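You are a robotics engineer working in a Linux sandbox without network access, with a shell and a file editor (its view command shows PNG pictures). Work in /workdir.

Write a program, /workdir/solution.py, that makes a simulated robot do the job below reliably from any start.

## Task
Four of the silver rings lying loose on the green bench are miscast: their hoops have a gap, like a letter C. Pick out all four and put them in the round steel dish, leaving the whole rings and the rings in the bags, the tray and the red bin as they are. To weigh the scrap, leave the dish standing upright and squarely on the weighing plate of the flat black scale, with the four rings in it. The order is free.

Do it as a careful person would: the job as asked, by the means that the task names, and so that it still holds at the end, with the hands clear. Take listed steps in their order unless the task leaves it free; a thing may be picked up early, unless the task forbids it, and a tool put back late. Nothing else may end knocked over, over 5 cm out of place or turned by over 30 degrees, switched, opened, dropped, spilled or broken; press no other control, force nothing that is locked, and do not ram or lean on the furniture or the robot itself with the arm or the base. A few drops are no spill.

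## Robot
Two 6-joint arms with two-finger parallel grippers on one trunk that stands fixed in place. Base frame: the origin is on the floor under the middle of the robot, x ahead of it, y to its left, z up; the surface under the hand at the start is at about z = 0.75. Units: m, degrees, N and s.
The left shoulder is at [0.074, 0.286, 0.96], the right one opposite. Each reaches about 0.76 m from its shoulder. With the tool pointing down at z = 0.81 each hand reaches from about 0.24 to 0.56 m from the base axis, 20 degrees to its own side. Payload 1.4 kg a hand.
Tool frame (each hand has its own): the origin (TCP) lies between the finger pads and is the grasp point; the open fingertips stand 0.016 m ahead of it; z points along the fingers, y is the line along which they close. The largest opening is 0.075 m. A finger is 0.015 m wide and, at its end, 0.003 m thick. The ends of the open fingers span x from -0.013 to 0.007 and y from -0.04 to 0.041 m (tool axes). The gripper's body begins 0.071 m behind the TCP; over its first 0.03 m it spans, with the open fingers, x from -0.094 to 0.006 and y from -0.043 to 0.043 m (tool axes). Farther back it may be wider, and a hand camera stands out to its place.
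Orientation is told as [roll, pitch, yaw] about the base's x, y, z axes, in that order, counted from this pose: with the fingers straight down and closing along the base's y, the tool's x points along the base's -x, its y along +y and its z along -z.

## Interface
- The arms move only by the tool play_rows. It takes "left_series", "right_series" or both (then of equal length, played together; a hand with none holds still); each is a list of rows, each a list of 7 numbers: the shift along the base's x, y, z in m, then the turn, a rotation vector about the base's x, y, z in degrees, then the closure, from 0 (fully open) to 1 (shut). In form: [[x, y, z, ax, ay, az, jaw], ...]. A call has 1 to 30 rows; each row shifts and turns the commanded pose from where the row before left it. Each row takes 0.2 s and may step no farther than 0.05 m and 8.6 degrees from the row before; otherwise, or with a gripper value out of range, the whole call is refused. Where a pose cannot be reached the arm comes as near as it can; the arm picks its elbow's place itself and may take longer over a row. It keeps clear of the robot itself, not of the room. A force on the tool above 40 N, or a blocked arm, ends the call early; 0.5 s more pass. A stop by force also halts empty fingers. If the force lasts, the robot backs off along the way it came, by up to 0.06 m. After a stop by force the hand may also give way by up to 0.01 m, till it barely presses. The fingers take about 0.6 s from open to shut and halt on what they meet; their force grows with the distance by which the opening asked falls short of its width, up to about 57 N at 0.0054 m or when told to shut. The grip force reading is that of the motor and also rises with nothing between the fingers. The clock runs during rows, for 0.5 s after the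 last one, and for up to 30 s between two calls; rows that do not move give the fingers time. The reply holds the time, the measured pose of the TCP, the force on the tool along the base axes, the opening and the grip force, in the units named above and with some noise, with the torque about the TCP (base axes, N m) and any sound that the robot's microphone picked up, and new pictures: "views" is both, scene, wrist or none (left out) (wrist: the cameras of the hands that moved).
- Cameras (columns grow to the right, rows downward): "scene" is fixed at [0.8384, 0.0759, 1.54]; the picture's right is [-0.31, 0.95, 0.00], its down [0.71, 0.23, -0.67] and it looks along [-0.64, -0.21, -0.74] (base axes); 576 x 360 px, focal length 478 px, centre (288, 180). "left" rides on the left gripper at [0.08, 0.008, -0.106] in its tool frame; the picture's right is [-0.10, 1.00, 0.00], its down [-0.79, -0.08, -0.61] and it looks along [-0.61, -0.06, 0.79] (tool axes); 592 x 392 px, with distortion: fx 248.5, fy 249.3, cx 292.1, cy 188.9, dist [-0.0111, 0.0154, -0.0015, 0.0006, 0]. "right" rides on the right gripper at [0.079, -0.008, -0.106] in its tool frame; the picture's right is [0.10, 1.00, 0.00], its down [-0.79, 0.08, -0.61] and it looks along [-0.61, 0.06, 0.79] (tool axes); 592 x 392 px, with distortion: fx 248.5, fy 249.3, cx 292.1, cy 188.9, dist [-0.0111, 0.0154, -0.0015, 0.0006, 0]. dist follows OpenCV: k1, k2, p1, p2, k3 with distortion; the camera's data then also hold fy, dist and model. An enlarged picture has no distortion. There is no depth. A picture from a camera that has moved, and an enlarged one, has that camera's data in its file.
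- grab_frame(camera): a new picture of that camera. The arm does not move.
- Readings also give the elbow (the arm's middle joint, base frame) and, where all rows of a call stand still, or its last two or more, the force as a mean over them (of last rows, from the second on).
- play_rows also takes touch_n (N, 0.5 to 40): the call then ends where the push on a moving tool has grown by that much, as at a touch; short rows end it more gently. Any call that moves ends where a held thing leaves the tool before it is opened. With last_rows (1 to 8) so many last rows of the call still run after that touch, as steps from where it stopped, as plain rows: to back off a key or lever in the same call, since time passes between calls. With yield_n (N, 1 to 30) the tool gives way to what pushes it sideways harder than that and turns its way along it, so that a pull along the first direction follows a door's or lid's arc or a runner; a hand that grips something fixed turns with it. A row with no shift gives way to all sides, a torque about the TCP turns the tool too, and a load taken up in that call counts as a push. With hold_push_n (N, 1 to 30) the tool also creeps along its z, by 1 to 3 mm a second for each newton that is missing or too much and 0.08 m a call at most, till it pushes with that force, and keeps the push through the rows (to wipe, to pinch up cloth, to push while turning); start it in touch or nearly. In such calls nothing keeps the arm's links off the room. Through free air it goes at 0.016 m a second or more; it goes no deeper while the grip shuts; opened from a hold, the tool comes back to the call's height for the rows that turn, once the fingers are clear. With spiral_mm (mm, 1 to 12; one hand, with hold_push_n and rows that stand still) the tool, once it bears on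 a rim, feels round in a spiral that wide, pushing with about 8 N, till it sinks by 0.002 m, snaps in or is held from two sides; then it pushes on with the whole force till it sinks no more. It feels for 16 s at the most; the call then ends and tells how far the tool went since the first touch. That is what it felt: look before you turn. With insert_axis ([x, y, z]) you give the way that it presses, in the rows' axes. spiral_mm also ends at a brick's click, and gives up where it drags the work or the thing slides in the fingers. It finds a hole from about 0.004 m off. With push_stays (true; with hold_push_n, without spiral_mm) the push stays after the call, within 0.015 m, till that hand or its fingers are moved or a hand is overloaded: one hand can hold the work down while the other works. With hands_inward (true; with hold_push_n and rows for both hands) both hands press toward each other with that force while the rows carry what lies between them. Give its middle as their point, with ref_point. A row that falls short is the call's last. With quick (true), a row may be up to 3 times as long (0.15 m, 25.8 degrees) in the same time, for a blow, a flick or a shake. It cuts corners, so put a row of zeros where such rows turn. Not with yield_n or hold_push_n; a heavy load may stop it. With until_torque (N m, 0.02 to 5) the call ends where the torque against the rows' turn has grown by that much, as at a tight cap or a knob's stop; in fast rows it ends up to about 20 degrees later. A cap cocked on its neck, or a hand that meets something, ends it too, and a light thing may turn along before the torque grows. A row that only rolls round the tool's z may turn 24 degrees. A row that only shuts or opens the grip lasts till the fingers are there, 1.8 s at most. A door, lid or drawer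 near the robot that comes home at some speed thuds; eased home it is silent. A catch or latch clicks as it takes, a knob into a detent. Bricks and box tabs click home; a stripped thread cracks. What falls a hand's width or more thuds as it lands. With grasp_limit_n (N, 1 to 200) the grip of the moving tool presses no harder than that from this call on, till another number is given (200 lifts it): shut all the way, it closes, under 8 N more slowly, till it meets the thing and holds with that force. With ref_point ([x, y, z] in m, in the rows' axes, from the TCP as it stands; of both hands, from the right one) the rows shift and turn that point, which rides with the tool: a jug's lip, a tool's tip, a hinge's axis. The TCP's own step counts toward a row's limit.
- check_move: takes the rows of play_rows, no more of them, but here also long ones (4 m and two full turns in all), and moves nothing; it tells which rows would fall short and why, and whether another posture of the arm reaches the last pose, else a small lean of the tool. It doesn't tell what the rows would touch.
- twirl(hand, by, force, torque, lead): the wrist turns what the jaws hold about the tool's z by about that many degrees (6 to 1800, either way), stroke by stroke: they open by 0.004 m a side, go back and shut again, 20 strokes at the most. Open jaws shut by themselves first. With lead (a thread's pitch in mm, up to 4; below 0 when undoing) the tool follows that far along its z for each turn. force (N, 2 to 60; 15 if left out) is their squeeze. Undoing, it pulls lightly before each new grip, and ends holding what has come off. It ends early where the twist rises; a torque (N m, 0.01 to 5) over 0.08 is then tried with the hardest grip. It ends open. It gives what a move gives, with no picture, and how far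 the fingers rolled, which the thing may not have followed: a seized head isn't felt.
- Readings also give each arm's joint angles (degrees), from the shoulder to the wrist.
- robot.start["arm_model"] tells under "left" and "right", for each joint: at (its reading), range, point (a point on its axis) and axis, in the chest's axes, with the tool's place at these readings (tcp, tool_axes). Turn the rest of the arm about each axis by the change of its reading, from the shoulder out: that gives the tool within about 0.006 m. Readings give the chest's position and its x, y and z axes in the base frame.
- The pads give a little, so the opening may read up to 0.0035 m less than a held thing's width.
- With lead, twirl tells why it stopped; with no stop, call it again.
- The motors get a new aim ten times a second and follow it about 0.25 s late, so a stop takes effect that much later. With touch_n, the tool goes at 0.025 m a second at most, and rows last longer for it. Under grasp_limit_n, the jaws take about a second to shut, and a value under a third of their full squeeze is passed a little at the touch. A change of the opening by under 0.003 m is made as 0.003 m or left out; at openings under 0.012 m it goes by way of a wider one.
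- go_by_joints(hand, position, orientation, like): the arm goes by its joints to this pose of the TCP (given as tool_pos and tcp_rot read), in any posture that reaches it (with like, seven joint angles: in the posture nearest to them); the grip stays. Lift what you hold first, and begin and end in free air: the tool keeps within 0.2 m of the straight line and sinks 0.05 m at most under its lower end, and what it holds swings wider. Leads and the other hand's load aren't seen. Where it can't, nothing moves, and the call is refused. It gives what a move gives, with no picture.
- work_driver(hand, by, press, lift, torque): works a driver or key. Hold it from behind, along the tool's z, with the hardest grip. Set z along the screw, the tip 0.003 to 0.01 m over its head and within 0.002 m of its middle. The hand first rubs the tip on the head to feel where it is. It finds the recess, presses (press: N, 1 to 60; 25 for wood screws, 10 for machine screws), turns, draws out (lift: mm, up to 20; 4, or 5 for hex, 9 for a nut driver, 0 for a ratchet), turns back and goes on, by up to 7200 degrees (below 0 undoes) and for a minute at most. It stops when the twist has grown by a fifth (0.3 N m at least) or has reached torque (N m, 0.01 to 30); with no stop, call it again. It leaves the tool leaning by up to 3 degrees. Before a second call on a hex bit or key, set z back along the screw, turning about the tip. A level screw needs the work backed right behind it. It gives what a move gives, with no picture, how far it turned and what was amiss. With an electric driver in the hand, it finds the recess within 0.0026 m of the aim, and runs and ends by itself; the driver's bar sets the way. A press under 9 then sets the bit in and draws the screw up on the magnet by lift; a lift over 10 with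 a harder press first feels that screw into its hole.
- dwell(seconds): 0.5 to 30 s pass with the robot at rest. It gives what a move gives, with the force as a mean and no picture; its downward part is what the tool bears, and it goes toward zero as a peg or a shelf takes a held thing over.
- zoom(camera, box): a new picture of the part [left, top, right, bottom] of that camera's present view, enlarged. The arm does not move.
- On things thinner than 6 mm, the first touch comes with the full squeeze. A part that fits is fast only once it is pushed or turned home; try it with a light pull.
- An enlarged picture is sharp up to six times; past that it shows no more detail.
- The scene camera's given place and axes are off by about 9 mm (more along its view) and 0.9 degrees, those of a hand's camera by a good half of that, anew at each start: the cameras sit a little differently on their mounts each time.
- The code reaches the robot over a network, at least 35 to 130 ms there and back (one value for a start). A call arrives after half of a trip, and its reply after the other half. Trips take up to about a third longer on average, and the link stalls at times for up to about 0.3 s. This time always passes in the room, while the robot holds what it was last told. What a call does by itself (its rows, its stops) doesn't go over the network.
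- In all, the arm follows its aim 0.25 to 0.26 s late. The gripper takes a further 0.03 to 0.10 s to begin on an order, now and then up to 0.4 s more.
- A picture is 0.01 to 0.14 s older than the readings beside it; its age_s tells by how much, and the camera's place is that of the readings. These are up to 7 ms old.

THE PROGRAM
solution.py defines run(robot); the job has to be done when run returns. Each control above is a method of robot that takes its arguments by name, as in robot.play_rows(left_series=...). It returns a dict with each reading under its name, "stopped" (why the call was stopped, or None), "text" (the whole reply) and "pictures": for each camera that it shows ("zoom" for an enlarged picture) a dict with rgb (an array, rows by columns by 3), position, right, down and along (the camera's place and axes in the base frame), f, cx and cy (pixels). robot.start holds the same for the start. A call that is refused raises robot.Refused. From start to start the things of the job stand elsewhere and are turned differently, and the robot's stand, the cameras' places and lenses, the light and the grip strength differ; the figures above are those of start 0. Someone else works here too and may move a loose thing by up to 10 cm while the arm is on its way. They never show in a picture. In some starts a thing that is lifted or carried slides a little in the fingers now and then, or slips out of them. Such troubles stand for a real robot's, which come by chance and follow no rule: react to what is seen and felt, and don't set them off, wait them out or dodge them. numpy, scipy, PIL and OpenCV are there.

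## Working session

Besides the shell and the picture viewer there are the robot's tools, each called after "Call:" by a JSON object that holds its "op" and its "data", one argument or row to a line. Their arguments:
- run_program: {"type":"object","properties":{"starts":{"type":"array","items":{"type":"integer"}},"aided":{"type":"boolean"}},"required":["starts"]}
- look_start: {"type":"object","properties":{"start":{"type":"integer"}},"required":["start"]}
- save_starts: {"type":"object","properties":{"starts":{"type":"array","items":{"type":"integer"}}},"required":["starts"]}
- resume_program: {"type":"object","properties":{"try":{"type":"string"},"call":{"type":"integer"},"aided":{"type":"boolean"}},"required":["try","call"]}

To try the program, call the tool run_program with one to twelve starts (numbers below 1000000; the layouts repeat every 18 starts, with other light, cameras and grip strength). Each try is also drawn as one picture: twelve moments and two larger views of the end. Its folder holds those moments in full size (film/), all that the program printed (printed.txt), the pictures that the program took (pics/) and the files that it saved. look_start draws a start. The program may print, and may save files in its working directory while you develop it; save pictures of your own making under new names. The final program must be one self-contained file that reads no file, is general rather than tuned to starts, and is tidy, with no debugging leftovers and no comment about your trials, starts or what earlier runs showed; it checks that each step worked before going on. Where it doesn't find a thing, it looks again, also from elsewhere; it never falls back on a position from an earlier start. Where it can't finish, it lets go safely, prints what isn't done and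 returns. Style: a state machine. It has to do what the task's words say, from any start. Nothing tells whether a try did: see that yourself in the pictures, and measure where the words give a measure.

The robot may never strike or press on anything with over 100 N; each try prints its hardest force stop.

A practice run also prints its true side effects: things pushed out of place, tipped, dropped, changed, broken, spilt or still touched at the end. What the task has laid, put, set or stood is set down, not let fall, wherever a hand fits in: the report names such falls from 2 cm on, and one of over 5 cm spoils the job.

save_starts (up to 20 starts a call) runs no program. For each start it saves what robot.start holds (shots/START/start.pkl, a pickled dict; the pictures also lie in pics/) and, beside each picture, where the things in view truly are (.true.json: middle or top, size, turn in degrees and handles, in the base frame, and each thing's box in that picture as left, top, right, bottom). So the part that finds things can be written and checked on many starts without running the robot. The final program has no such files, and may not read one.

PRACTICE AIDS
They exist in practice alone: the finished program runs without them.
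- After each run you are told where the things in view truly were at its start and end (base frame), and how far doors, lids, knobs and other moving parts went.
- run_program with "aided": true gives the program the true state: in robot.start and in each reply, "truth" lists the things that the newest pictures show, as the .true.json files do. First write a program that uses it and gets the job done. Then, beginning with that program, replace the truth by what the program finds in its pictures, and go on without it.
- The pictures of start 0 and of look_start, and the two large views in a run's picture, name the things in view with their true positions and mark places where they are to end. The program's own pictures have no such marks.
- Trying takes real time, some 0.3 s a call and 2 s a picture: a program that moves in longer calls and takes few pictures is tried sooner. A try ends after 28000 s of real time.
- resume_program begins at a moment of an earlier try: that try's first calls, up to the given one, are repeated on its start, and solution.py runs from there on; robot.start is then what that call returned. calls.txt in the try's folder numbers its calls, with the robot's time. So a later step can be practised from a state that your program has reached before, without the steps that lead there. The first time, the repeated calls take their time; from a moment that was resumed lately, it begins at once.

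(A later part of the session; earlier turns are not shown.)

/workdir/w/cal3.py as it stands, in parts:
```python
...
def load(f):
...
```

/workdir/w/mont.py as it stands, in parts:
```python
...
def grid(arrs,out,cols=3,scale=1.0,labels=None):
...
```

```bash
cd /workdir; ls; ls w runs; cat w/p1_core.py
```

```text
pics
runs
shots
solution.py
start0
w
runs:
002_start0
003_start1
003_start11
004_start0
004_start1
004_start12
004_start5
004_start7
005_start2

w:
a.png
b.png
cal.py
cal2.py
cal3.pkl
cal3.py
geom.py
kin.py
mont.py
p1_core.py
pnp0.py
scene0.png
scene1.png
scene2.png
show_rings.py
slab.py
slab2.py
tex.py
tex_1.pkl
tex_11.pkl
tips.py
truths.txt
vis.py
x_collect.py
x_hand.py
x_shape.py
import cv2
import numpy as np
from scipy.optimize import least_squares
from scipy.spatial.transform import Rotation

BENCH_Z = 0.75
DOWN = np.diag([-1.0, 1.0, -1.0])       # tool axes with the fingers straight down
TIP = 0.016                             # fingertips ahead of the TCP
FULL_OPENING = 0.075


# ---------------------------------------------------------------- geometry

def frame(rotation, position):
    pose = np.eye(4)
    pose[:3, :3], pose[:3, 3] = rotation, position
    return pose


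def turn(degrees):
    return Rotation.from_rotvec(degrees, degrees=True).as_matrix()


def nudge(error):
    """The small motion given by a shift (m) and a turn (degrees)."""
    return frame(turn(error[3:]), error[:3])


def heading(degrees):
    return np.array([np.cos(np.radians(degrees)), np.sin(np.radians(degrees))])


def bearing(vector):
    return np.degrees(np.arctan2(vector[1], vector[0]))


def wrap(degrees, period=360):
    return (degrees + period / 2) % period - period / 2


def distance(a, b):
    return np.linalg.norm(np.subtract(a, b), axis=-1)


def attitude(yaw, lean=0.0, toward=0.0):
    """Tool axes: fingers down, turned by yaw, their tips swung by lean toward a bearing."""
    return turn([*(lean * heading(toward - 90)), 0]) @ turn([0, 0, yaw]) @ DOWN


def shifted(pose, shift):
    return frame(pose[:3, :3], pose[:3, 3] + shift)


def carry_points(pose, points):
    return points @ pose[:3, :3].T + pose[:3, 3]


def meet_level(camera, rays, z):
    """Where rays, given in a camera's frame, meet the level z."""
    d = rays @ camera[:3, :3].T
    return camera[:2, 3] + d[:, :2] * ((z - camera[2, 3]) / np.minimum(d[:, 2], -1e-3))[:, None]


def level_grid(low, high, step, z):
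    x, y = np.arange(low[0], high[0], step), np.arange(low[1], high[1], step)
    return np.stack(np.broadcast_arrays(x[:, None], y[None], z), -1)


def blur(image, sigma):
    return cv2.GaussianBlur(image, (0, 0), sigma)


# ---------------------------------------------------------------- pictures

class View:
    """A picture with its camera: `read` is the pose as given, `pose` the corrected one."""

    def __init__(self, picture):
        self.rgb = picture["rgb"].astype(np.float32)
        axes = np.stack([picture["right"], picture["down"], picture["along"]], 1)
        self.read = frame(Rotation.from_matrix(axes).as_matrix(), picture["position"])
        self.pose = self.read
        self.focal = np.array([picture["f"], picture.get("fy", picture["f"])], float)
        self.centre = np.array([picture["cx"], picture["cy"]]) - 0.5
        self.dist = np.array(picture.get("dist", np.zeros(5)), float)
        self.size = np.array(self.rgb.shape[1::-1])
        # The bench has little red in it; steel, silver and black things are near 1.
        smooth = blur(self.rgb, 0.6) + 4
        self.grey = smooth[..., 0] / smooth[..., 1:].max(-1)
        self.light = self.rgb.mean(-1)

    def project(self, points):
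        d = (np.asarray(points, float) - self.pose[:3, 3]) @ self.pose[:3, :3]
        x, y = (d[..., k] / np.maximum(d[..., 2], 1e-3) for k in (0, 1))
        k1, k2, p1, p2, k3 = self.dist
        r = np.minimum(x * x + y * y, 4)
        radial = 1 + r * (k1 + r * (k2 + r * k3))
        bent = np.stack([x * radial + 2 * p1 * x * y + p2 * (r + 2 * x * x),
                         y * radial + 2 * p2 * x * y + p1 * (r + 2 * y * y)], -1)
        return bent * self.focal + self.centre

    def rays(self, points):
        """Rays toward points, in the camera's frame."""
        return (points - self.pose[:3, 3]) @ self.pose[:3, :3]

    def sample(self, image, points, outside=0.0):
        """The values of an image at a grid of points."""
        pixels = np.clip(self.project(points), -9, 9999).astype(np.float32)
        return cv2.remap(image, pixels, None, cv2.INTER_LINEAR,
                         borderMode=cv2.BORDER_CONSTANT, borderValue=(outside,) * 3)

    def shows(self, points, margin=0):
        pixels = self.project(points)
        return np.all((pixels > margin) & (pixels < self.size - 1 - margin), axis=-1)

    def steepness(self, points):
        """Cosine of the angle between the line of sight and the vertical."""
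        d = self.pose[:3, 3] - points
        return d[..., 2] / np.linalg.norm(d, axis=-1)

    def bench_grey(self):
        green = self.grey[self.grey < 0.64]
        return float(np.median(green)) if green.size > 500 else 0.5


# ---------------------------------------------------------------- arms

class Kinematics:
    """An arm's joints. `error` holds what its readings miss: six joint offsets,
    a small motion of the camera on its mount and one of the arm's foot."""

    SPREAD = np.repeat([2.0, 0.003, 0.5, 0.002, 0.5], [6, 3, 3, 3, 3])
    LEAST_ELBOW = 36.0

    def __init__(self, model, chest):
        self.used = [j for j, axis in enumerate(model["axis"]) if any(axis)]
        pick = {key: np.array(model[key], float)[self.used] for key in ("at", "range", "point", "axis")}
        self.zero = pick["at"]
        self.axes = pick["axis"] / np.linalg.norm(pick["axis"], axis=1, keepdims=True)
        self.points = carry_points(chest, pick["point"])
        self.low, self.high = (pick["range"] + [3, -3]).T
        self.low[2] = self.LEAST_ELBOW
        axes = Rotation.from_matrix(np.transpose(model["tool_axes"])).as_matrix()
        self.home = chest @ frame(axes, model["tcp"])
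        self.shoulder = self.points[0, :2]
        self.error = np.zeros(len(self.SPREAD))

    def chain(self, joints):
        """Tool poses, joint axes and joint points for rows of joint angles."""
        pose = np.tile(np.eye(4), (len(joints), 1, 1))
        axes, points = [], []
        for j, (axis, point) in enumerate(zip(self.axes, self.points)):
            axes.append(pose[:, :3, :3] @ axis)
            points.append(pose[:, :3, :3] @ point + pose[:, :3, 3])
            link = np.tile(np.eye(4), (len(joints), 1, 1))
            link[:, :3, :3] = turn(np.outer(joints[:, j] - self.zero[j], axis))
            link[:, :3, 3] = point - link[:, :3, :3] @ point
            pose = pose @ link
        return pose @ self.home, np.stack(axes, 1), np.stack(points, 1)

    def read_poses(self, joints):
        return self.chain(np.atleast_2d(joints))[0]

    def foot(self, error):
        place = frame(np.eye(3), self.points[0])
        return place @ nudge(error[12:]) @ np.linalg.inv(place)

    def corrections(self, joints, error=None):
        """The motions that take poses as read at these joint angles to the true ones."""
        error = self.error if error is None else error
        joints = np.atleast_2d(joints)
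        return self.foot(error) @ self.read_poses(joints + error[:6]) @ np.linalg.inv(self.read_poses(joints))

    def solve(self, poses):
        """Joint readings that bring the tool truly to these poses, and which of them do."""
        goals = np.linalg.inv(self.foot(self.error)) @ np.reshape(poses, (-1, 4, 4))
        joints = np.tile([0.0, 30, 90, 55, 90, 0], (len(goals), 1))
        joints[:, 0] = bearing((goals[:, :2, 3] - self.shoulder).T) * np.sign(self.axes[0, 2])
        for _ in range(25):
            pose, axes, points = self.chain(joints + self.error[:6])
            twist = Rotation.from_matrix(goals[:, :3, :3] @ pose[:, :3, :3].transpose(0, 2, 1)).as_rotvec()
            miss = np.concatenate([goals[:, :3, 3] - pose[:, :3, 3], 0.2 * twist], 1)
            rates = np.concatenate([np.cross(axes, pose[:, None, :3, 3] - points), 0.2 * axes], 2)
            step = np.linalg.solve(rates @ rates.transpose(0, 2, 1) + 1e-4 * np.eye(6), rates @ miss[..., None])
            joints = np.clip(joints + np.clip(np.degrees(step[..., 0]), -25, 25), self.low, self.high)
        return joints, np.linalg.norm(miss, axis=1) < 5e-4


class Calibration:
    """Corrects the cameras and the arms by matching the bench's mottled pattern
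    between the fixed camera and the hand cameras."""

    STEP = 0.0015
    HALF_PATCH = 16
    SCENE_SPREAD = np.repeat([0.006, 0.6], 3)

    def __init__(self, scene):
        self.scene = scene
        self.error = np.zeros(6)
        self.grid = level_grid((0.05, -0.6), (0.8, 0.55), self.STEP, BENCH_Z)
        self.records = {}
        self.map = self.pattern(scene)

    def pattern(self, view):
        """The bench's pattern seen from above, and where it is seen."""
        bare = (view.grey < view.bench_grey() + 0.11) & (view.light > 25)
        bare = cv2.erode(bare.astype(np.float32), np.ones((7, 7)))
        seen = (view.sample(bare, self.grid) > 0.99) & (view.steepness(self.grid) > 0.4)
        seen = seen.astype(np.float32)
        tone = view.sample(np.log(view.grey), self.grid) * seen
        fine, coarse = (blur(tone, s) / (blur(seen, s) + 1e-4) for s in (1.2, 8))
        return (fine - coarse) * seen, seen

    def matches(self, view, reach):
        """Pairs of rays, from a hand camera and from the fixed one, to the same spots of the bench."""
        (tone, seen), (known, mapped) = self.pattern(view), self.map
        half, wide = self.HALF_PATCH, self.HALF_PATCH + reach
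        here, there = [], []
        for i in range(wide, tone.shape[0] - wide, half + 4):
            for j in range(wide, tone.shape[1] - wide, half + 4):
                patch = np.s_[i - half:i + half + 1, j - half:j + half + 1]
                if seen[patch].mean() < 0.8 or mapped[patch].mean() < 0.7:
                    continue
                fit = cv2.matchTemplate(known[i - wide:i + wide + 1, j - wide:j + wide + 1],
                                        tone[patch], cv2.TM_CCOEFF_NORMED)
                a, b = np.unravel_index(fit.argmax(), fit.shape)
                if fit[a, b] < 0.55 or min(a, b) == 0 or max(a, b) == 2 * reach:
                    continue
                fine = [(p[2] - p[0]) / (4 * p[1] - 2 * p[0] - 2 * p[2] + 1e-9)
                        for p in (fit[a - 1:a + 2, b], fit[a, b - 1:b + 2])]
                here.append(self.grid[i, j])
                there.append(self.grid[i, j] + self.STEP * np.array([a + fine[0] - reach, b + fine[1] - reach, 0]))
        return view.rays(np.reshape(here, (-1, 3))), self.scene.rays(np.reshape(there, (-1, 3)))

    def locate(self, view, reaches):
        """Moves a hand view to where its picture fits the map; returns the matches that agree, or None."""
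        first, motion = view.pose, np.zeros(6)
        spread = np.repeat([0.01, 3.0], 3) * reaches[0] / 30
        for reach in reaches:
            own, fixed = self.matches(view, reach)
            if len(own) < 12:
                view.pose = first
                return None
            spots = meet_level(self.scene.pose, fixed, BENCH_Z)

            def misses(x):
                return 1000 * (meet_level(first @ nudge(x * spread), own, BENCH_Z) - spots)

            for softness in (reach / 3, reach / 10):
                motion = least_squares(lambda x: np.r_[misses(x).ravel(), x], motion,
                                       loss="cauchy", f_scale=max(softness, 0.7)).x
            view.pose = first @ nudge(motion * spread)
        good = np.linalg.norm(misses(motion), axis=1) < 2
        if good.sum() < 12 or good.mean() < 0.6:
            view.pose = first
            return None
        return own[good], fixed[good]

    def add(self, arm, joints, view, pairs):
        some = np.linspace(0, len(pairs[0]) - 1, min(len(pairs[0]), 60)).astype(int)
        self.records.setdefault(arm, []).append((joints, view.read, pairs[0][some], pairs[1][some]))

    def refit(self):
        """Fits the errors of the fixed camera and of the arms to all matches so far."""
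        arms = list(self.records)
        spread = np.concatenate([self.SCENE_SPREAD] + [arm.SPREAD for arm in arms])

        def split(x):
            return (x * spread)[:6], (x * spread)[6:].reshape(len(arms), -1)

        def misses(x):
            scene_error, arm_errors = split(x)
            scene = self.scene.read @ nudge(scene_error)
            out = [x]
            for arm, error in zip(arms, arm_errors):
                records, mount = self.records[arm], nudge(error[6:12])
                for fix, (_, read, own, fixed) in zip(arm.corrections([r[0] for r in records], error), records):
                    gap = meet_level(fix @ read @ mount, own, BENCH_Z) - meet_level(scene, fixed, BENCH_Z)
                    out.append(gap.ravel() / 0.002)
            return np.concatenate(out)

        start = np.concatenate([self.error] + [arm.error for arm in arms]) / spread
        self.error, arm_errors = split(least_squares(misses, start, loss="soft_l1", f_scale=2).x)
        for arm, error in zip(arms, arm_errors):
            arm.error = error
        self.scene.pose = self.scene.read @ nudge(self.error)
        self.map = self.pattern(self.scene)
```

```bash
cd /workdir; cat w/x_hand.py; cat w/x_collect.py; cat w/x_shape.py; cat w/mont.py; cat w/truths.txt | head -80
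```

```text
import pickle, time
class Hand(Kinematics):
    def __init__(self, robot, name):
        s=robot.start
        super().__init__(s['arm_model'][name], frame(np.transpose(s['chest axes']), s['chest position']))
        self.robot,self.name=robot,name
        self.note(s); self.aim=self.read; self.jaw=0
        self.mount=np.linalg.inv(self.read)@View(s['pictures'][name]).read
    def note(self,r):
        n=self.name
        self.read=frame(Rotation.from_euler('xyz',r[n+'_tcp_rot'],degrees=True).as_matrix()@DOWN,r[n+'_tool_pos'])
        self.joints=np.array(r[n+'_joint angles'])[self.used]
        self.pose=self.corrections(self.joints)[0]@self.read
        self.reply=r
    def go(self,*goals,opening=None,step=0.04,rest=2,**kw):
        if opening is not None: self.jaw=1-opening/FULL_OPENING
        rows=[];q0=self.joints
        for g in goals:
            q,ok=self.solve(g)
            if not ok[0]: print('unreachable',g[:3,3],q); return
            end=self.read_poses(q)[0]
            n=int(max(distance(end[:3,3],self.aim[:3,3])/step,abs(q[0]-q0).max()/5))+1
            t=np.arange(1,n+1)[:,None]/n
            P=self.read_poses(q0+t*(q[0]-q0));P[:,:3,3]=self.aim[:3,3]+t*(end[:3,3]-self.aim[:3,3])
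            for p in P:
                d=np.r_[p[:3,3]-self.aim[:3,3],Rotation.from_matrix(p[:3,:3]@self.aim[:3,:3].T).as_rotvec(degrees=True)]
                k=int(np.linalg.norm(d[3:])/8.4)+1
                rows+=[[*(d/k),self.jaw]]*k;self.aim=p
            q0=q[0]
        rows+=[[0]*6+[self.jaw]]*rest
        for i in range(0,len(rows),30):
            r=self.robot.play_rows(**{self.name+'_series':[[float(v) for v in x] for x in rows[i:i+30]]},**kw);self.note(r)
            bad=[k+': '+str(v) for k,v in r.items() if 'reach' in k]
            if r['stopped'] or bad: print('STOP',r['stopped'],bad);self.aim=self.read;break
        LOG.append(dict(kind='move',hand=self.name,aim=self.aim,q=q0,joints=self.joints,text=r['text']))
    def view(self,pic):
        v=View(pic);v.pose=self.corrections(self.joints)[0]@v.read@nudge(self.error[6:12]);return v
LOG=[]

import pickle, time
class Hand(Kinematics):
    def __init__(self, robot, name):
        s=robot.start
        super().__init__(s['arm_model'][name], frame(np.transpose(s['chest axes']), s['chest position']))
        self.robot,self.name=robot,name
        self.note(s); self.aim=self.read; self.jaw=0
        self.mount=np.linalg.inv(self.read)@View(s['pictures'][name]).read
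    def note(self,r):
        n=self.name
        self.read=frame(Rotation.from_euler('xyz',r[n+'_tcp_rot'],degrees=True).as_matrix()@DOWN,r[n+'_tool_pos'])
        self.joints=np.array(r[n+'_joint angles'])[self.used]
        self.pose=self.corrections(self.joints)[0]@self.read
        self.reply=r
    def go(self,*goals,opening=None,step=0.04,rest=2,**kw):
        if opening is not None: self.jaw=1-opening/FULL_OPENING
        rows=[];q0=self.joints
        for g in goals:
            q,ok=self.solve(g)
            if not ok[0]: print('unreachable',g[:3,3],q)
            end=self.read_poses(q)[0]
            n=int(max(distance(end[:3,3],self.aim[:3,3])/step,abs(q[0]-q0).max()/5))+1
            t=np.arange(1,n+1)[:,None]/n
            P=self.read_poses(q0+t*(q[0]-q0));P[:,:3,3]=self.aim[:3,3]+t*(end[:3,3]-self.aim[:3,3])
            for p in P:
                d=np.r_[p[:3,3]-self.aim[:3,3],Rotation.from_matrix(p[:3,:3]@self.aim[:3,:3].T).as_rotvec(degrees=True)]
                k=int(np.linalg.norm(d[3:])/8.4)+1
                rows+=[[*(d/k),self.jaw]]*k;self.aim=p
            q0=q[0]
        rows+=[[0]*6+[self.jaw]]*rest
        for i in range(0,len(rows),30):
            r=self.robot.play_rows(**{self.name+'_series':[[float(v) for v in x] for x in rows[i:i+30]]},**kw);self.note(r)
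            bad=[k+': '+str(v) for k,v in r.items() if 'reach' in k]
            if r['stopped'] or bad: print('STOP',r['stopped'],bad);self.aim=self.read;break
        LOG.append(dict(kind='move',hand=self.name,aim=self.aim,q=q0,joints=self.joints,text=r['text']))
    def view(self,pic):
        v=View(pic);v.pose=self.corrections(self.joints)[0]@v.read@nudge(self.error[6:12]);return v
LOG=[]
def run(robot):
    np.set_printoptions(precision=1,suppress=True,linewidth=170)
    T=robot.start['truth']
    L,R=Hand(robot,'left'),Hand(robot,'right')
    L.go(frame(attitude(0),[.25,.34,.99]),opening=0)
    R.go(frame(attitude(0),[.24,-.36,.99]),opening=0)
    pic=robot.grab_frame(camera='scene')['pictures']['scene']
    cal=Calibration(View(pic));LOG.append(dict(kind='scene',pic=pic,start={k:v for k,v in robot.start.items() if k!='pictures'}))
    def look(h,reach,kind='look',**kw):
        r=robot.grab_frame(camera=h.name);pic=r['pictures'][h.name];v=h.view(pic);p0=v.pose;t0=time.time()
        pairs=cal.locate(v,reach)
        d=np.linalg.inv(p0)@v.pose
        if pairs: cal.add(h,h.joints,v,pairs);cal.refit()
        LOG.append(dict(kind=kind,hand=h.name,pic=pic,joints=h.joints,pose=v.pose,pred=p0,n=len(pairs[0]) if pairs else 0,truth=r.get('truth'),**kw))
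        return v
    for p,a in (([.28,-.25,.97],(75,)),([.27,-.04,.96],(70,)),([.25,-.06,.95],(0,)),([.42,-.05,.94],(-20,20,30)),([.36,-.2,.9],(-40,-10,20))):
        R.go(frame(attitude(*a),p));look(R,(30,6))
    def zoom(h,v,X,half,**kw):
        u=v.project(X);w=half*v.focal[0]/distance(X,v.pose[:3,3])*1.3;w=max(w,33)
        box=[int(u[0]-w*1.5),int(u[1]-w),int(u[0]+w*1.5),int(u[1]+w)]
        box=[max(0,box[0]),max(0,box[1]),min(592,box[2]),min(392,box[3])]
        if box[2]-box[0]<20 or box[3]-box[1]<20: return
        z=robot.zoom(camera=h.name,box=box)['pictures']['zoom']
        LOG.append(dict(kind='zoom',pic=z,pose=v.pose@np.linalg.inv(v.read)@View(z).read,**kw))
    rings=[t for t in T if t['name'].startswith('miscast') or (t['name']=='slim ring' and t['yaw']==90)]
    for t in rings:
        c=np.array(t['centre']);az=bearing(c[:2]-R.shoulder)
        far=distance(c[:2],R.shoulder)
        yaw=max(az,70) if c[0]<.3 else az
        R.go(frame(attitude(yaw,max(0,(far-.5)*200),az),[*(c[:2]+.025*heading(yaw)),.87]),opening=.04);v=look(R,(8,))
        zoom(R,v,c,.025,thing=t)
        o=[u for u in rings if u is not t and v.shows(u['centre'],20) and v.project(u['centre'])[1]<160]
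        if o: zoom(R,v,np.array(o[0]['centre']),.025,thing=o[0])
    dish=np.array([t for t in T if 'dish' in t['name']][0]['centre']);az=bearing(dish[:2]-R.shoulder)
    R.go(frame(attitude(az+60,20,az),[*(dish[:2]+.0*heading(az)),.92]),opening=0);v=look(R,(8,),kind='dishlook');zoom(R,v,dish,.1,thing='dish')
    R.go(frame(attitude(az,30,az),[*(dish[:2]+.03*heading(az)),.9]),opening=0);v=look(R,(8,),kind='dishlook')
    for t in [t for t in robot.grab_frame(camera='right')['truth'] if 'ring' in t['name'] and t['centre'][0]>dish[0] and v.shows(t['centre'],20)][:1]:
        zoom(R,v,np.array(t['centre']),.025,thing=t)
    print('scene',cal.error*[1e3,1e3,1e3,1,1,1],'arm',R.error[:6],R.error[6:9]*1e3,R.error[9:12],R.error[12:15]*1e3,R.error[15:])
    LOG.append(dict(kind='end',scene=cal.scene.pose,error=R.error))
    pickle.dump(LOG,open('log.pkl','wb'))

def run(robot):
    L,R=Hand(robot,'left'),Hand(robot,'right')
    L.go(frame(attitude(0),[.25,.34,.99]),opening=0)
    sc=View(robot.start['pictures']['scene']);out=[]
    p=np.array([.42,-.08,.9]);d=p-sc.pose[:3,3];d/=np.linalg.norm(d)
    z=np.array([0,0,-1.])-d*(-d[2]);z/=np.linalg.norm(z)
    for k,Rm in enumerate((np.stack([np.cross(d,z),d,z],1),np.stack([d,np.cross(z,d),z],1))):
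        R.go(frame(Rm,p),opening=.04)
        u=sc.project(p);c=sc.project(p-.06*z)
        for box in ([c[0]-130,c[1]-81,c[0]+130,c[1]+81],[u[0]-48,u[1]-35,u[0]+48,u[1]+25]):
            out.append((R.read,robot.zoom(camera='scene',box=[int(b) for b in box])['pictures']['zoom']))
    pickle.dump(out,open('log.pkl','wb'))
    R.go(frame(attitude(40),[.3,0,.8]),opening=.035)
    for yaw in (-30,0,30,60,90,120,150):
      for lean in (0,15):
        R.go(frame(attitude(yaw,lean,180),[.29,0,.79]))
        r=robot.check_move(right_series=[[0,0,-.024,0,0,0,R.jaw],[-.14,0,0,0,0,0,R.jaw]])
        print(yaw,lean,np.round(R.aim[:3,3],3).tolist(),r['text'][-110:])
import sys
from PIL import Image, ImageDraw
def mont(files,out,cols=3,scale=1.0):
    ims=[Image.open(f).convert('RGB') for f in files]
    w=max(i.width for i in ims);h=max(i.height for i in ims)
    rows=(len(ims)+cols-1)//cols
    M=Image.new('RGB',(w*cols,h*rows))
    for k,i in enumerate(ims):
        ImageDraw.Draw(i).text((3,3),files[k].split('/')[-1],fill=(255,255,0))
        M.paste(i,((k%cols)*w,(k//cols)*h))
    if scale!=1: M=M.resize((int(M.width*scale),int(M.height*scale)),Image.LANCZOS)
    M.save(out)
if __name__=='__main__':
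    mont(sys.argv[4:],sys.argv[1],int(sys.argv[2]),float(sys.argv[3]))
def grid(arrs,out,cols=3,scale=1.0,labels=None):
    import numpy as np
    ims=[Image.fromarray(np.ascontiguousarray(a).astype('uint8')).convert('RGB') for a in arrs]
    w=max(i.width for i in ims);h=max(i.height for i in ims)
    rows=(len(ims)+cols-1)//cols
    M=Image.new('RGB',(w*cols,h*rows))
    for k,i in enumerate(ims):
        ImageDraw.Draw(i).text((3,3),str(labels[k] if labels else k),fill=(255,255,0))
        M.paste(i,((k%cols)*w,(k//cols)*h))
    if scale!=1: M=M.resize((int(M.width*scale),int(M.height*scale)),Image.LANCZOS)
    M.save(out)
--- 0 [0.2692, 0.0419, 1.0068] [0.3187, -0.2313, 1.0091] [-0.0001, 0.0001, 0.9598] [0.8384 0.0759 1.54  ] [-0.6357 -0.2099 -0.7428] 477.8
    ('bench scale', (0.43, 0.08, 0.759)) [0.17, 0.22, 0.018] 90.0 0
    ('bench scale pan', (0.412, 0.08, 0.768)) [0.146, 0.14] 90.0 None
    ('bench scale tare button', (0.516, 0.135, 0.769)) None None None
    ('domed ring', (0.573, -0.401, 0.758)) [0.02, 0.019, 0.013] 106.0 151
    ('faceted band ring', (0.514, 0.211, 0.759)) [0.019, 0.018, 0.006] -20.0 90
    ('miscast open ring', (0.192, -0.124, 0.754)) [0.019, 0.02, 0.013] 10.0 14
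    ('miscast open ring', (0.194, 0.093, 0.754)) [0.017, 0.018, 0.013] -27.0 15
    ('miscast open ring', (0.306, -0.158, 0.754)) [0.019, 0.02, 0.013] 73.0 14
    ('miscast open ring', (0.328, -0.062, 0.754)) [0.021, 0.023, 0.013] -152.0 12
    ('slim ring', (0.34, -0.299, 0.752)) [0.021, 0.019, 0.004] 90.0 2
    ('slim ring', (0.506, -0.461, 0.752)) [0.022, 0.02, 0.004] 112.0 1
    ('slim ring', (0.536, -0.419, 0.756)) [0.022, 0.02, 0.004] -109.0 154
    ('small signet ring', (0.518, -0.433, 0.755)) [0.022, 0.019, 0.01] -38.0 163
    ('small signet ring', (0.547, -0.423, 0.762)) [0.022, 0.019, 0.01] -27.0 15
    ('small signet ring', (0.548, -0.415, 0.753)) [0.025, 0.022, 0.01] 124.0 171
    ('steel weighing dish', (0.458, -0.232, 0.771)) [0.15, 0.146, 0.042] -57.0 0
--- 1 [0.301, 0.1374, 0.9831] [0.3066, -0.1282, 0.9833] [-0.0, 0.0001, 0.9601] [1.0326 0.1094 1.3971] [-0.7587 -0.1877 -0.6239] 494.5
    ('bench scale', (0.53, 0.13, 0.759)) [0.17, 0.22, 0.018] 90.0 0
    ('bench scale pan', (0.512, 0.13, 0.768)) [0.146, 0.14] 90.0 None
    ('bench scale tare button', (0.616, 0.185, 0.769)) None None None
    ('faceted band ring', (0.598, 0.309, 0.757)) [0.021, 0.02, 0.006] -83.0 28
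    ('faceted band ring', (0.607, 0.302, 0.756)) [0.02, 0.019, 0.006] -31.0 160
    ('faceted band ring', (0.614, 0.261, 0.759)) [0.019, 0.018, 0.006] -20.0 90
    ('faceted band ring', (0.621, 0.297, 0.767)) [0.019, 0.018, 0.006] -58.0 39
    ('faceted band ring', (0.623, 0.292, 0.763)) [0.021, 0.02, 0.006] 12.0 48
    ('faceted band ring', (0.623, 0.305, 0.767)) [0.019, 0.018, 0.006] 132.0 128
    ('faceted band ring', (0.632, 0.28, 0.759)) [0.019, 0.018, 0.006] -42.0 132
    ('miscast open ring', (0.23, 0.073, 0.754)) [0.017, 0.018, 0.013] 76.0 15
    ('miscast open ring', (0.355, 0.091, 0.754)) [0.019, 0.02, 0.013] -11.0 14
    ('miscast open ring', (0.388, -0.102, 0.754)) [0.021, 0.023, 0.013] 154.0 12
    ('miscast open ring', (0.411, -0.054, 0.754)) [0.019, 0.02, 0.013] 14.0 14
    ('slim ring', (0.44, -0.249, 0.752)) [0.021, 0.019, 0.004] 90.0 2
    ('steel weighing dish', (0.576, -0.117, 0.771)) [0.15, 0.146, 0.042] -4.0 0
--- 2 [0.2677, 0.0567, 0.9837] [0.3366, -0.2052, 0.9836] [0.0001, 0.0001, 0.96] [ 0.8114 -0.0203  1.6107] [-0.5306 -0.0353 -0.8469] 476.0
    ('bench scale', (0.48, 0.13, 0.759)) [0.17, 0.22, 0.018] 90.0 0
    ('bench scale pan', (0.462, 0.13, 0.768)) [0.146, 0.14] 90.0 None
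    ('bench scale tare button', (0.566, 0.185, 0.769)) None None None
    ('miscast open ring', (0.263, 0.124, 0.754)) [0.017, 0.018, 0.013] -44.0 15
    ('miscast open ring', (0.365, -0.176, 0.754)) [0.019, 0.02, 0.013] -20.0 14
    ('miscast open ring', (0.379, 0.001, 0.754)) [0.019, 0.02, 0.013] 177.0 14
    ('miscast open ring', (0.41, -0.089, 0.754)) [0.021, 0.023, 0.013] -177.0 12
    ('slim ring', (0.39, -0.249, 0.752)) [0.021, 0.019, 0.004] 90.0 2
    ('slim ring', (0.556, -0.411, 0.752)) [0.022, 0.02, 0.004] 112.0 1
    ('slim ring', (0.586, -0.391, 0.752)) [0.023, 0.021, 0.004] 34.0 2
    ('slim ring', (0.586, -0.369, 0.756)) [0.022, 0.02, 0.004] -109.0 154
    ('small signet ring', (0.568, -0.383, 0.755)) [0.022, 0.019, 0.01] -38.0 163
    ('small signet ring', (0.593, -0.391, 0.756)) [0.024, 0.021, 0.01] -161.0 176
    ('small signet ring', (0.597, -0.373, 0.762)) [0.022, 0.019, 0.01] -27.0 15
    ('small signet ring', (0.598, -0.365, 0.753)) [0.025, 0.022, 0.01] 124.0 171
    ('steel weighing dish', (0.528, -0.175, 0.771)) [0.15, 0.146, 0.042] -94.0 0
--- 3 [0.3163, 0.1023, 0.9843] [0.2865, -0.1699, 0.9832] [-0.0001, -0.0, 0.96] [0.8256 0.3179 1.4784] [-0.5808 -0.4423 -0.6834] 494.5
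    ('bench scale', (0.43, 0.13, 0.759)) [0.17, 0.22, 0.018] 90.0 0
    ('bench scale pan', (0.412, 0.13, 0.768)) [0.146, 0.14] 90.0 None
    ('bench scale tare button', (0.516, 0.185, 0.769)) None None None
    ('faceted band ring', (0.498, 0.309, 0.757)) [0.021, 0.02, 0.006] -83.0 28
    ('faceted band ring', (0.507, 0.302, 0.756)) [0.02, 0.019, 0.006] -31.0 160
    ('faceted band ring', (0.514, 0.261, 0.759)) [0.019, 0.018, 0.006] -20.0 90
    ('faceted band ring', (0.521, 0.297, 0.767)) [0.019, 0.018, 0.006] -58.0 39
    ('faceted band ring', (0.523, 0.291, 0.763)) [0.021, 0.02, 0.006] 12.0 48
    ('faceted band ring', (0.532, 0.28, 0.759)) [0.019, 0.018, 0.006] -42.0 132
    ('miscast open ring', (0.198, 0.006, 0.754)) [0.017, 0.018, 0.013] 108.0 15
    ('miscast open ring', (0.216, -0.044, 0.754)) [0.019, 0.02, 0.013] 92.0 14
    ('miscast open ring', (0.286, 0.108, 0.754)) [0.021, 0.023, 0.013] -84.0 12
    ('miscast open ring', (0.316, -0.164, 0.754)) [0.019, 0.02, 0.013] 126.0 14
    ('slim ring', (0.34, -0.249, 0.752)) [0.021, 0.019, 0.004] 90.0 2
    ('small signet ring', (0.586, 0.076, 0.753)) [0.027, 0.024, 0.01] -45.0 8
    ('steel weighing dish', (0.469, -0.205, 0.771)) [0.15, 0.146, 0.042] 150.0 0
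--- 4 [0.2701, 0.045, 0.9841] [0.2968, -0.1541, 1.0298] [0.0, -0.0001, 0.9599] [0.743  0.4916 1.3489] [-0.5051 -0.6588 -0.5575] 494.5
    ('bench scale', (0.43, 0.08, 0.759)) [0.17, 0.22, 0.018] 90.0 0
    ('bench scale pan', (0.412, 0.08, 0.768)) [0.146, 0.14] 90.0 None
    ('bench scale tare button', (0.516, 0.135, 0.769)) None None None
    ('faceted band ring', (0.499, 0.259, 0.757)) [0.021, 0.02, 0.006] -83.0 28
    ('faceted band ring', (0.507, 0.252, 0.756)) [0.02, 0.019, 0.006] -31.0 160
    ('faceted band ring', (0.514, 0.211, 0.759)) [0.019, 0.018, 0.006] -20.0 90
    ('faceted band ring', (0.521, 0.247, 0.767)) [0.019, 0.018, 0.006] -58.0 39
    ('faceted band ring', (0.523, 0.241, 0.763)) [0.021, 0.02, 0.006] 12.0 48
    ('faceted band ring', (0.523, 0.255, 0.767)) [0.019, 0.018, 0.006] 132.0 128
    ('faceted band ring', (0.532, 0.23, 0.759)) [0.019, 0.018, 0.006] -42.0 132
    ('miscast open ring', (0.205, 0.139, 0.754)) [0.017, 0.018, 0.013] 129.0 15
```

```bash
cd /workdir; cat > w/t1.py <<'E'
import pickle,sys,numpy as np
sys.path.insert(0,'w')
from mont import grid
o=pickle.load(open('runs/005_start2/log.pkl','rb'))
grid([p['rgb'] for _,p in o],'w/a.png',2,1.3)
for T,p in o: print(T.round(3), p['f'],p['rgb'].shape)
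E
python3 w/t1.py; grep -h "miscast\|dish\|^---\|'bench scale'" w/truths.txt | sed 's/miscast open ring/r/; s/steel weighing dish/D/;s/bench scale/S/' | awk '{printf "%s", $0; if ($0 ~ /D/) printf "\n"}' | sed 's/\[0[^]]*\]//g; s/  */ /g' | cut -c1-330
```

```text
[[ 0.151 -0.483  0.863  0.422]
 [-0.988 -0.062  0.139 -0.079]
 [-0.014 -0.874 -0.486  0.903]
 [ 0.     0.     0.     1.   ]] 1054.5 (360, 576, 3)
[[ 0.151 -0.483  0.863  0.422]
 [-0.988 -0.062  0.139 -0.079]
 [-0.014 -0.874 -0.486  0.903]
 [ 0.     0.     0.     1.   ]] 2855.9 (360, 576, 3)
[[-0.482 -0.156  0.862  0.421]
 [-0.091  0.988  0.127 -0.079]
 [-0.871 -0.017 -0.491  0.896]
 [ 0.     0.     0.     1.   ]] 1054.5 (360, 576, 3)
[[-0.482 -0.156  0.862  0.421]
 [-0.091  0.988  0.127 -0.079]
 [-0.871 -0.017 -0.491  0.896]
 [ 0.     0.     0.     1.   ]] 2855.9 (360, 576, 3)
--- 0 [-0.0001, 0.0001, 0.9598] [-0.6357 -0.2099 -0.7428] 477.8 ('S', (0.43, 0.08, 0.759)) 90.0 0 ('r', (0.192, -0.124, 0.754)) 10.0 14 ('r', (0.194, 0.093, 0.754)) -27.0 15 ('r', (0.306, -0.158, 0.754)) 73.0 14 ('r', (0.328, -0.062, 0.754)) -152.0 12 ('D', (0.458, -0.232, 0.771)) -57.0 0
--- 1 [-0.0, 0.0001, 0.9601] [1.0326 0.1094 1.3971] [-0.7587 -0.1877 -0.6239] 494.5 ('S', (0.53, 0.13, 0.759)) 90.0 0 ('r', (0.23, 0.073, 0.754)) 76.0 15 ('r', (0.355, 0.091, 0.754)) -11.0 14 ('r', (0.388, -0.102, 0.754)) 154.0 12 ('r', (0.411, -0.054, 0.754)) 14.0 14 ('D', (0.576, -0.117, 0.771)) -4.0 0
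--- 2 [ 0.8114 -0.0203 1.6107] [-0.5306 -0.0353 -0.8469] 476.0 ('S', (0.48, 0.13, 0.759)) 90.0 0 ('r', (0.263, 0.124, 0.754)) -44.0 15 ('r', (0.365, -0.176, 0.754)) -20.0 14 ('r', (0.379, 0.001, 0.754)) 177.0 14 ('r', (0.41, -0.089, 0.754)) -177.0 12 ('D', (0.528, -0.175, 0.771)) -94.0 0
--- 3 [-0.0001, -0.0, 0.96] [-0.5808 -0.4423 -0.6834] 494.5 ('S', (0.43, 0.13, 0.759)) 90.0 0 ('r', (0.198, 0.006, 0.754)) 108.0 15 ('r', (0.216, -0.044, 0.754)) 92.0 14 ('r', (0.286, 0.108, 0.754)) -84.0 12 ('r', (0.316, -0.164, 0.754)) 126.0 14 ('D', (0.469, -0.205, 0.771)) 150.0 0
--- 4 [-0.5051 -0.6588 -0.5575] 494.5 ('S', (0.43, 0.08, 0.759)) 90.0 0 ('r', (0.205, 0.139, 0.754)) 129.0 15 ('r', (0.254, -0.217, 0.754)) 153.0 14 ('r', (0.307, -0.104, 0.754)) -180.0 12 ('r', (0.321, -0.037, 0.754)) 151.0 14 ('D', (0.465, -0.114, 0.771)) -160.0 0
--- 5 [-0.0, 0.0001, 0.96] [ 0.3706 -0.6376 1.6265] [-0.0977 0.6207 -0.778 ] 494.5 ('S', (0.48, 0.13, 0.759)) 90.0 0 ('r', (0.176, 0.114, 0.754)) -21.0 15 ('r', (0.274, -0.052, 0.754)) -51.0 14 ('r', (0.298, 0.045, 0.754)) 72.0 12 ('r', (0.422, -0.219, 0.754)) -60.0 14 ('D', (0.513, -0.057, 0.771)) 84.0 0
--- 6 [-0.7507 -0.2807 -0.598 ] 494.5 ('S', (0.43, 0.13, 0.759)) 90.0 0 ('r', (0.266, 0.023, 0.754)) 119.0 15 ('r', (0.268, 0.094, 0.754)) 9.0 12 ('r', (0.271, -0.18, 0.754)) 4.0 14 ('r', (0.309, -0.054, 0.754)) -111.0 14 ('D', (0.459, -0.175, 0.771)) -74.0 0
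--- 7 [-0.0, -0.0001, 0.9601] [ 1.2634 -0.0124 1.663 ] [-0.7545 0.0562 -0.6539] 494.5 ('S', (0.53, 0.18, 0.759)) 90.0 0 ('r', (0.235, 0.074, 0.754)) 57.0 15 ('r', (0.44, 0.066, 0.754)) -121.0 12 ('r', (0.446, -0.125, 0.754)) 126.0 14 ('r', (0.45, -0.058, 0.754)) 144.0 14 ('D', (0.558, -0.014, 0.771)) -177.0 0
--- 8 [1.3063 0.0326 1.5859] [-0.8036 -0.0454 -0.5934] 494.5 ('S', (0.48, 0.13, 0.759)) 90.0 0 ('r', (0.249, 0.03, 0.754)) -45.0 15 ('r', (0.287, -0.107, 0.754)) 111.0 14 ('r', (0.306, -0.029, 0.754)) 5.0 14 ('r', (0.383, -0.015, 0.754)) -157.0 12 ('D', (0.528, -0.098, 0.771)) 23.0 0
--- 9 [-0.0, -0.0001, 0.9599] [ 1.0168 -0.0453 1.4457] [-0.7494 0.0245 -0.6617] 437.5 ('S', (0.48, 0.18, 0.759)) 90.0 0 ('r', (0.244, -0.016, 0.754)) 155.0 14 ('r', (0.284, -0.01, 0.754)) 157.0 12 ('r', (0.288, 0.072, 0.754)) 175.0 15 ('r', (0.336, -0.056, 0.754)) 122.0 14 ('D', (0.526, -0.148, 0.771)) -133.0 0
--- 10 [ 0.8117 -0.1648 1.5199] [-0.5461 0.2449 -0.8011] 406.8 ('S', (0.48, 0.18, 0.759)) 90.0 0 ('r', (0.304, -0.038, 0.754)) -144.0 12 ('r', (0.306, -0.094, 0.754)) 9.0 14 ('r', (0.308, 0.009, 0.754)) 148.0 15 ('r', (0.356, -0.115, 0.754)) -44.0 14 ('D', (0.492, -0.065, 0.771)) -8.0 0
--- 11 [-0.0, 0.0, 0.96] [-0.0118 -0.7821 -0.6231] 448.9 ('S', (0.48, 0.13, 0.759)) 90.0 0 ('r', (0.246, 0.025, 0.754)) 60.0 12 ('r', (0.28, -0.047, 0.754)) -140.0 15 ('r', (0.326, -0.057, 0.754)) 38.0 14 ('r', (0.39, -0.038, 0.754)) 53.0 14 ('D', (0.482, -0.179, 0.771)) -176.0 0
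--- 12 [-0.0001, -0.0001, 0.9598] [ 0.8574 -0.1581 1.5334] [-0.6021 0.1281 -0.7881] 380.0 ('S', (0.48, 0.08, 0.759)) 90.0 0 ('r', (0.239, -0.097, 0.754)) 164.0 15 ('r', (0.307, -0.205, 0.754)) -58.0 14 ('r', (0.367, -0.075, 0.754)) 97.0 14 ('r', (0.398, -0.159, 0.754)) 79.0 12 ('D', (0.532, -0.147, 0.771)) 5.0 0
--- 13 [-0.0001, 0.0, 0.9598] [-0.4268 -0.7174 -0.5507] 494.5 ('S', (0.43, 0.13, 0.759)) 90.0 0 ('r', (0.221, -0.03, 0.754)) 45.0 12 ('r', (0.225, -0.078, 0.754)) 63.0 14 ('r', (0.277, 0.027, 0.754)) -45.0 15 ('r', (0.359, -0.075, 0.754)) 16.0 14 ('D', (0.503, -0.063, 0.771)) -179.0 0
--- 14 [ 0.8613 -0.4649 1.8644] [-0.3486 0.3923 -0.8512] 494.5 ('S', (0.53, 0.13, 0.759)) 90.0 0 ('r', (0.301, 0.032, 0.754)) 57.0 14 ('r', (0.377, -0.027, 0.754)) -13.0 15 ('r', (0.389, -0.12, 0.754)) 179.0 12 ('r', (0.401, 0.017, 0.754)) 6.0 14 ('D', (0.592, -0.081, 0.771)) 3.0 0
--- 15 [-0.0001, -0.0002, 0.9602] [ 0.9939 -0.2391 1.3627] [-0.7391 0.255 -0.6235] 437.0 ('S', (0.53, 0.13, 0.759)) 90.0 0 ('r', (0.288, -0.062, 0.754)) -64.0 15 ('r', (0.301, -0.1, 0.754)) -137.0 14 ('r', (0.373, 0.103, 0.754)) 28.0 12 ('r', (0.394, -0.152, 0.754)) -34.0 14 ('D', (0.528, -0.163, 0.771)) -88.0 0
--- 16 [-0.0, 0.0001, 0.96] [-0.5766 -0.1185 -0.8084] 452.9 ('S', (0.48, 0.18, 0.759)) 90.0 0 ('r', (0.208, 0.051, 0.754)) -16.0 14 ('r', (0.319, -0.039, 0.754)) 145.0 12 ('r', (0.325, 0.096, 0.754)) -4.0 15 ('r', (0.389, -0.016, 0.754)) -98.0 14 ('D', (0.53, -0.063, 0.771)) 155.0 0
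--- 17 [-0.0, -0.0001, 0.9602] [ 1.0287 -0.0335 1.4087] [-0.7813 -0.0394 -0.6229] 458.3 ('S', (0.48, 0.13, 0.759)) 90.0 0 ('r', (0.235, -0.11, 0.754)) 169.0 14 ('r', (0.301, 0.007, 0.754)) 77.0 12 ('r', (0.323, -0.075, 0.754)) 65.0 15 ('r', (0.383, -0.083, 0.754)) -156.0 14 ('D', (0.526, -0.166, 0.771)) 58.0 0
```

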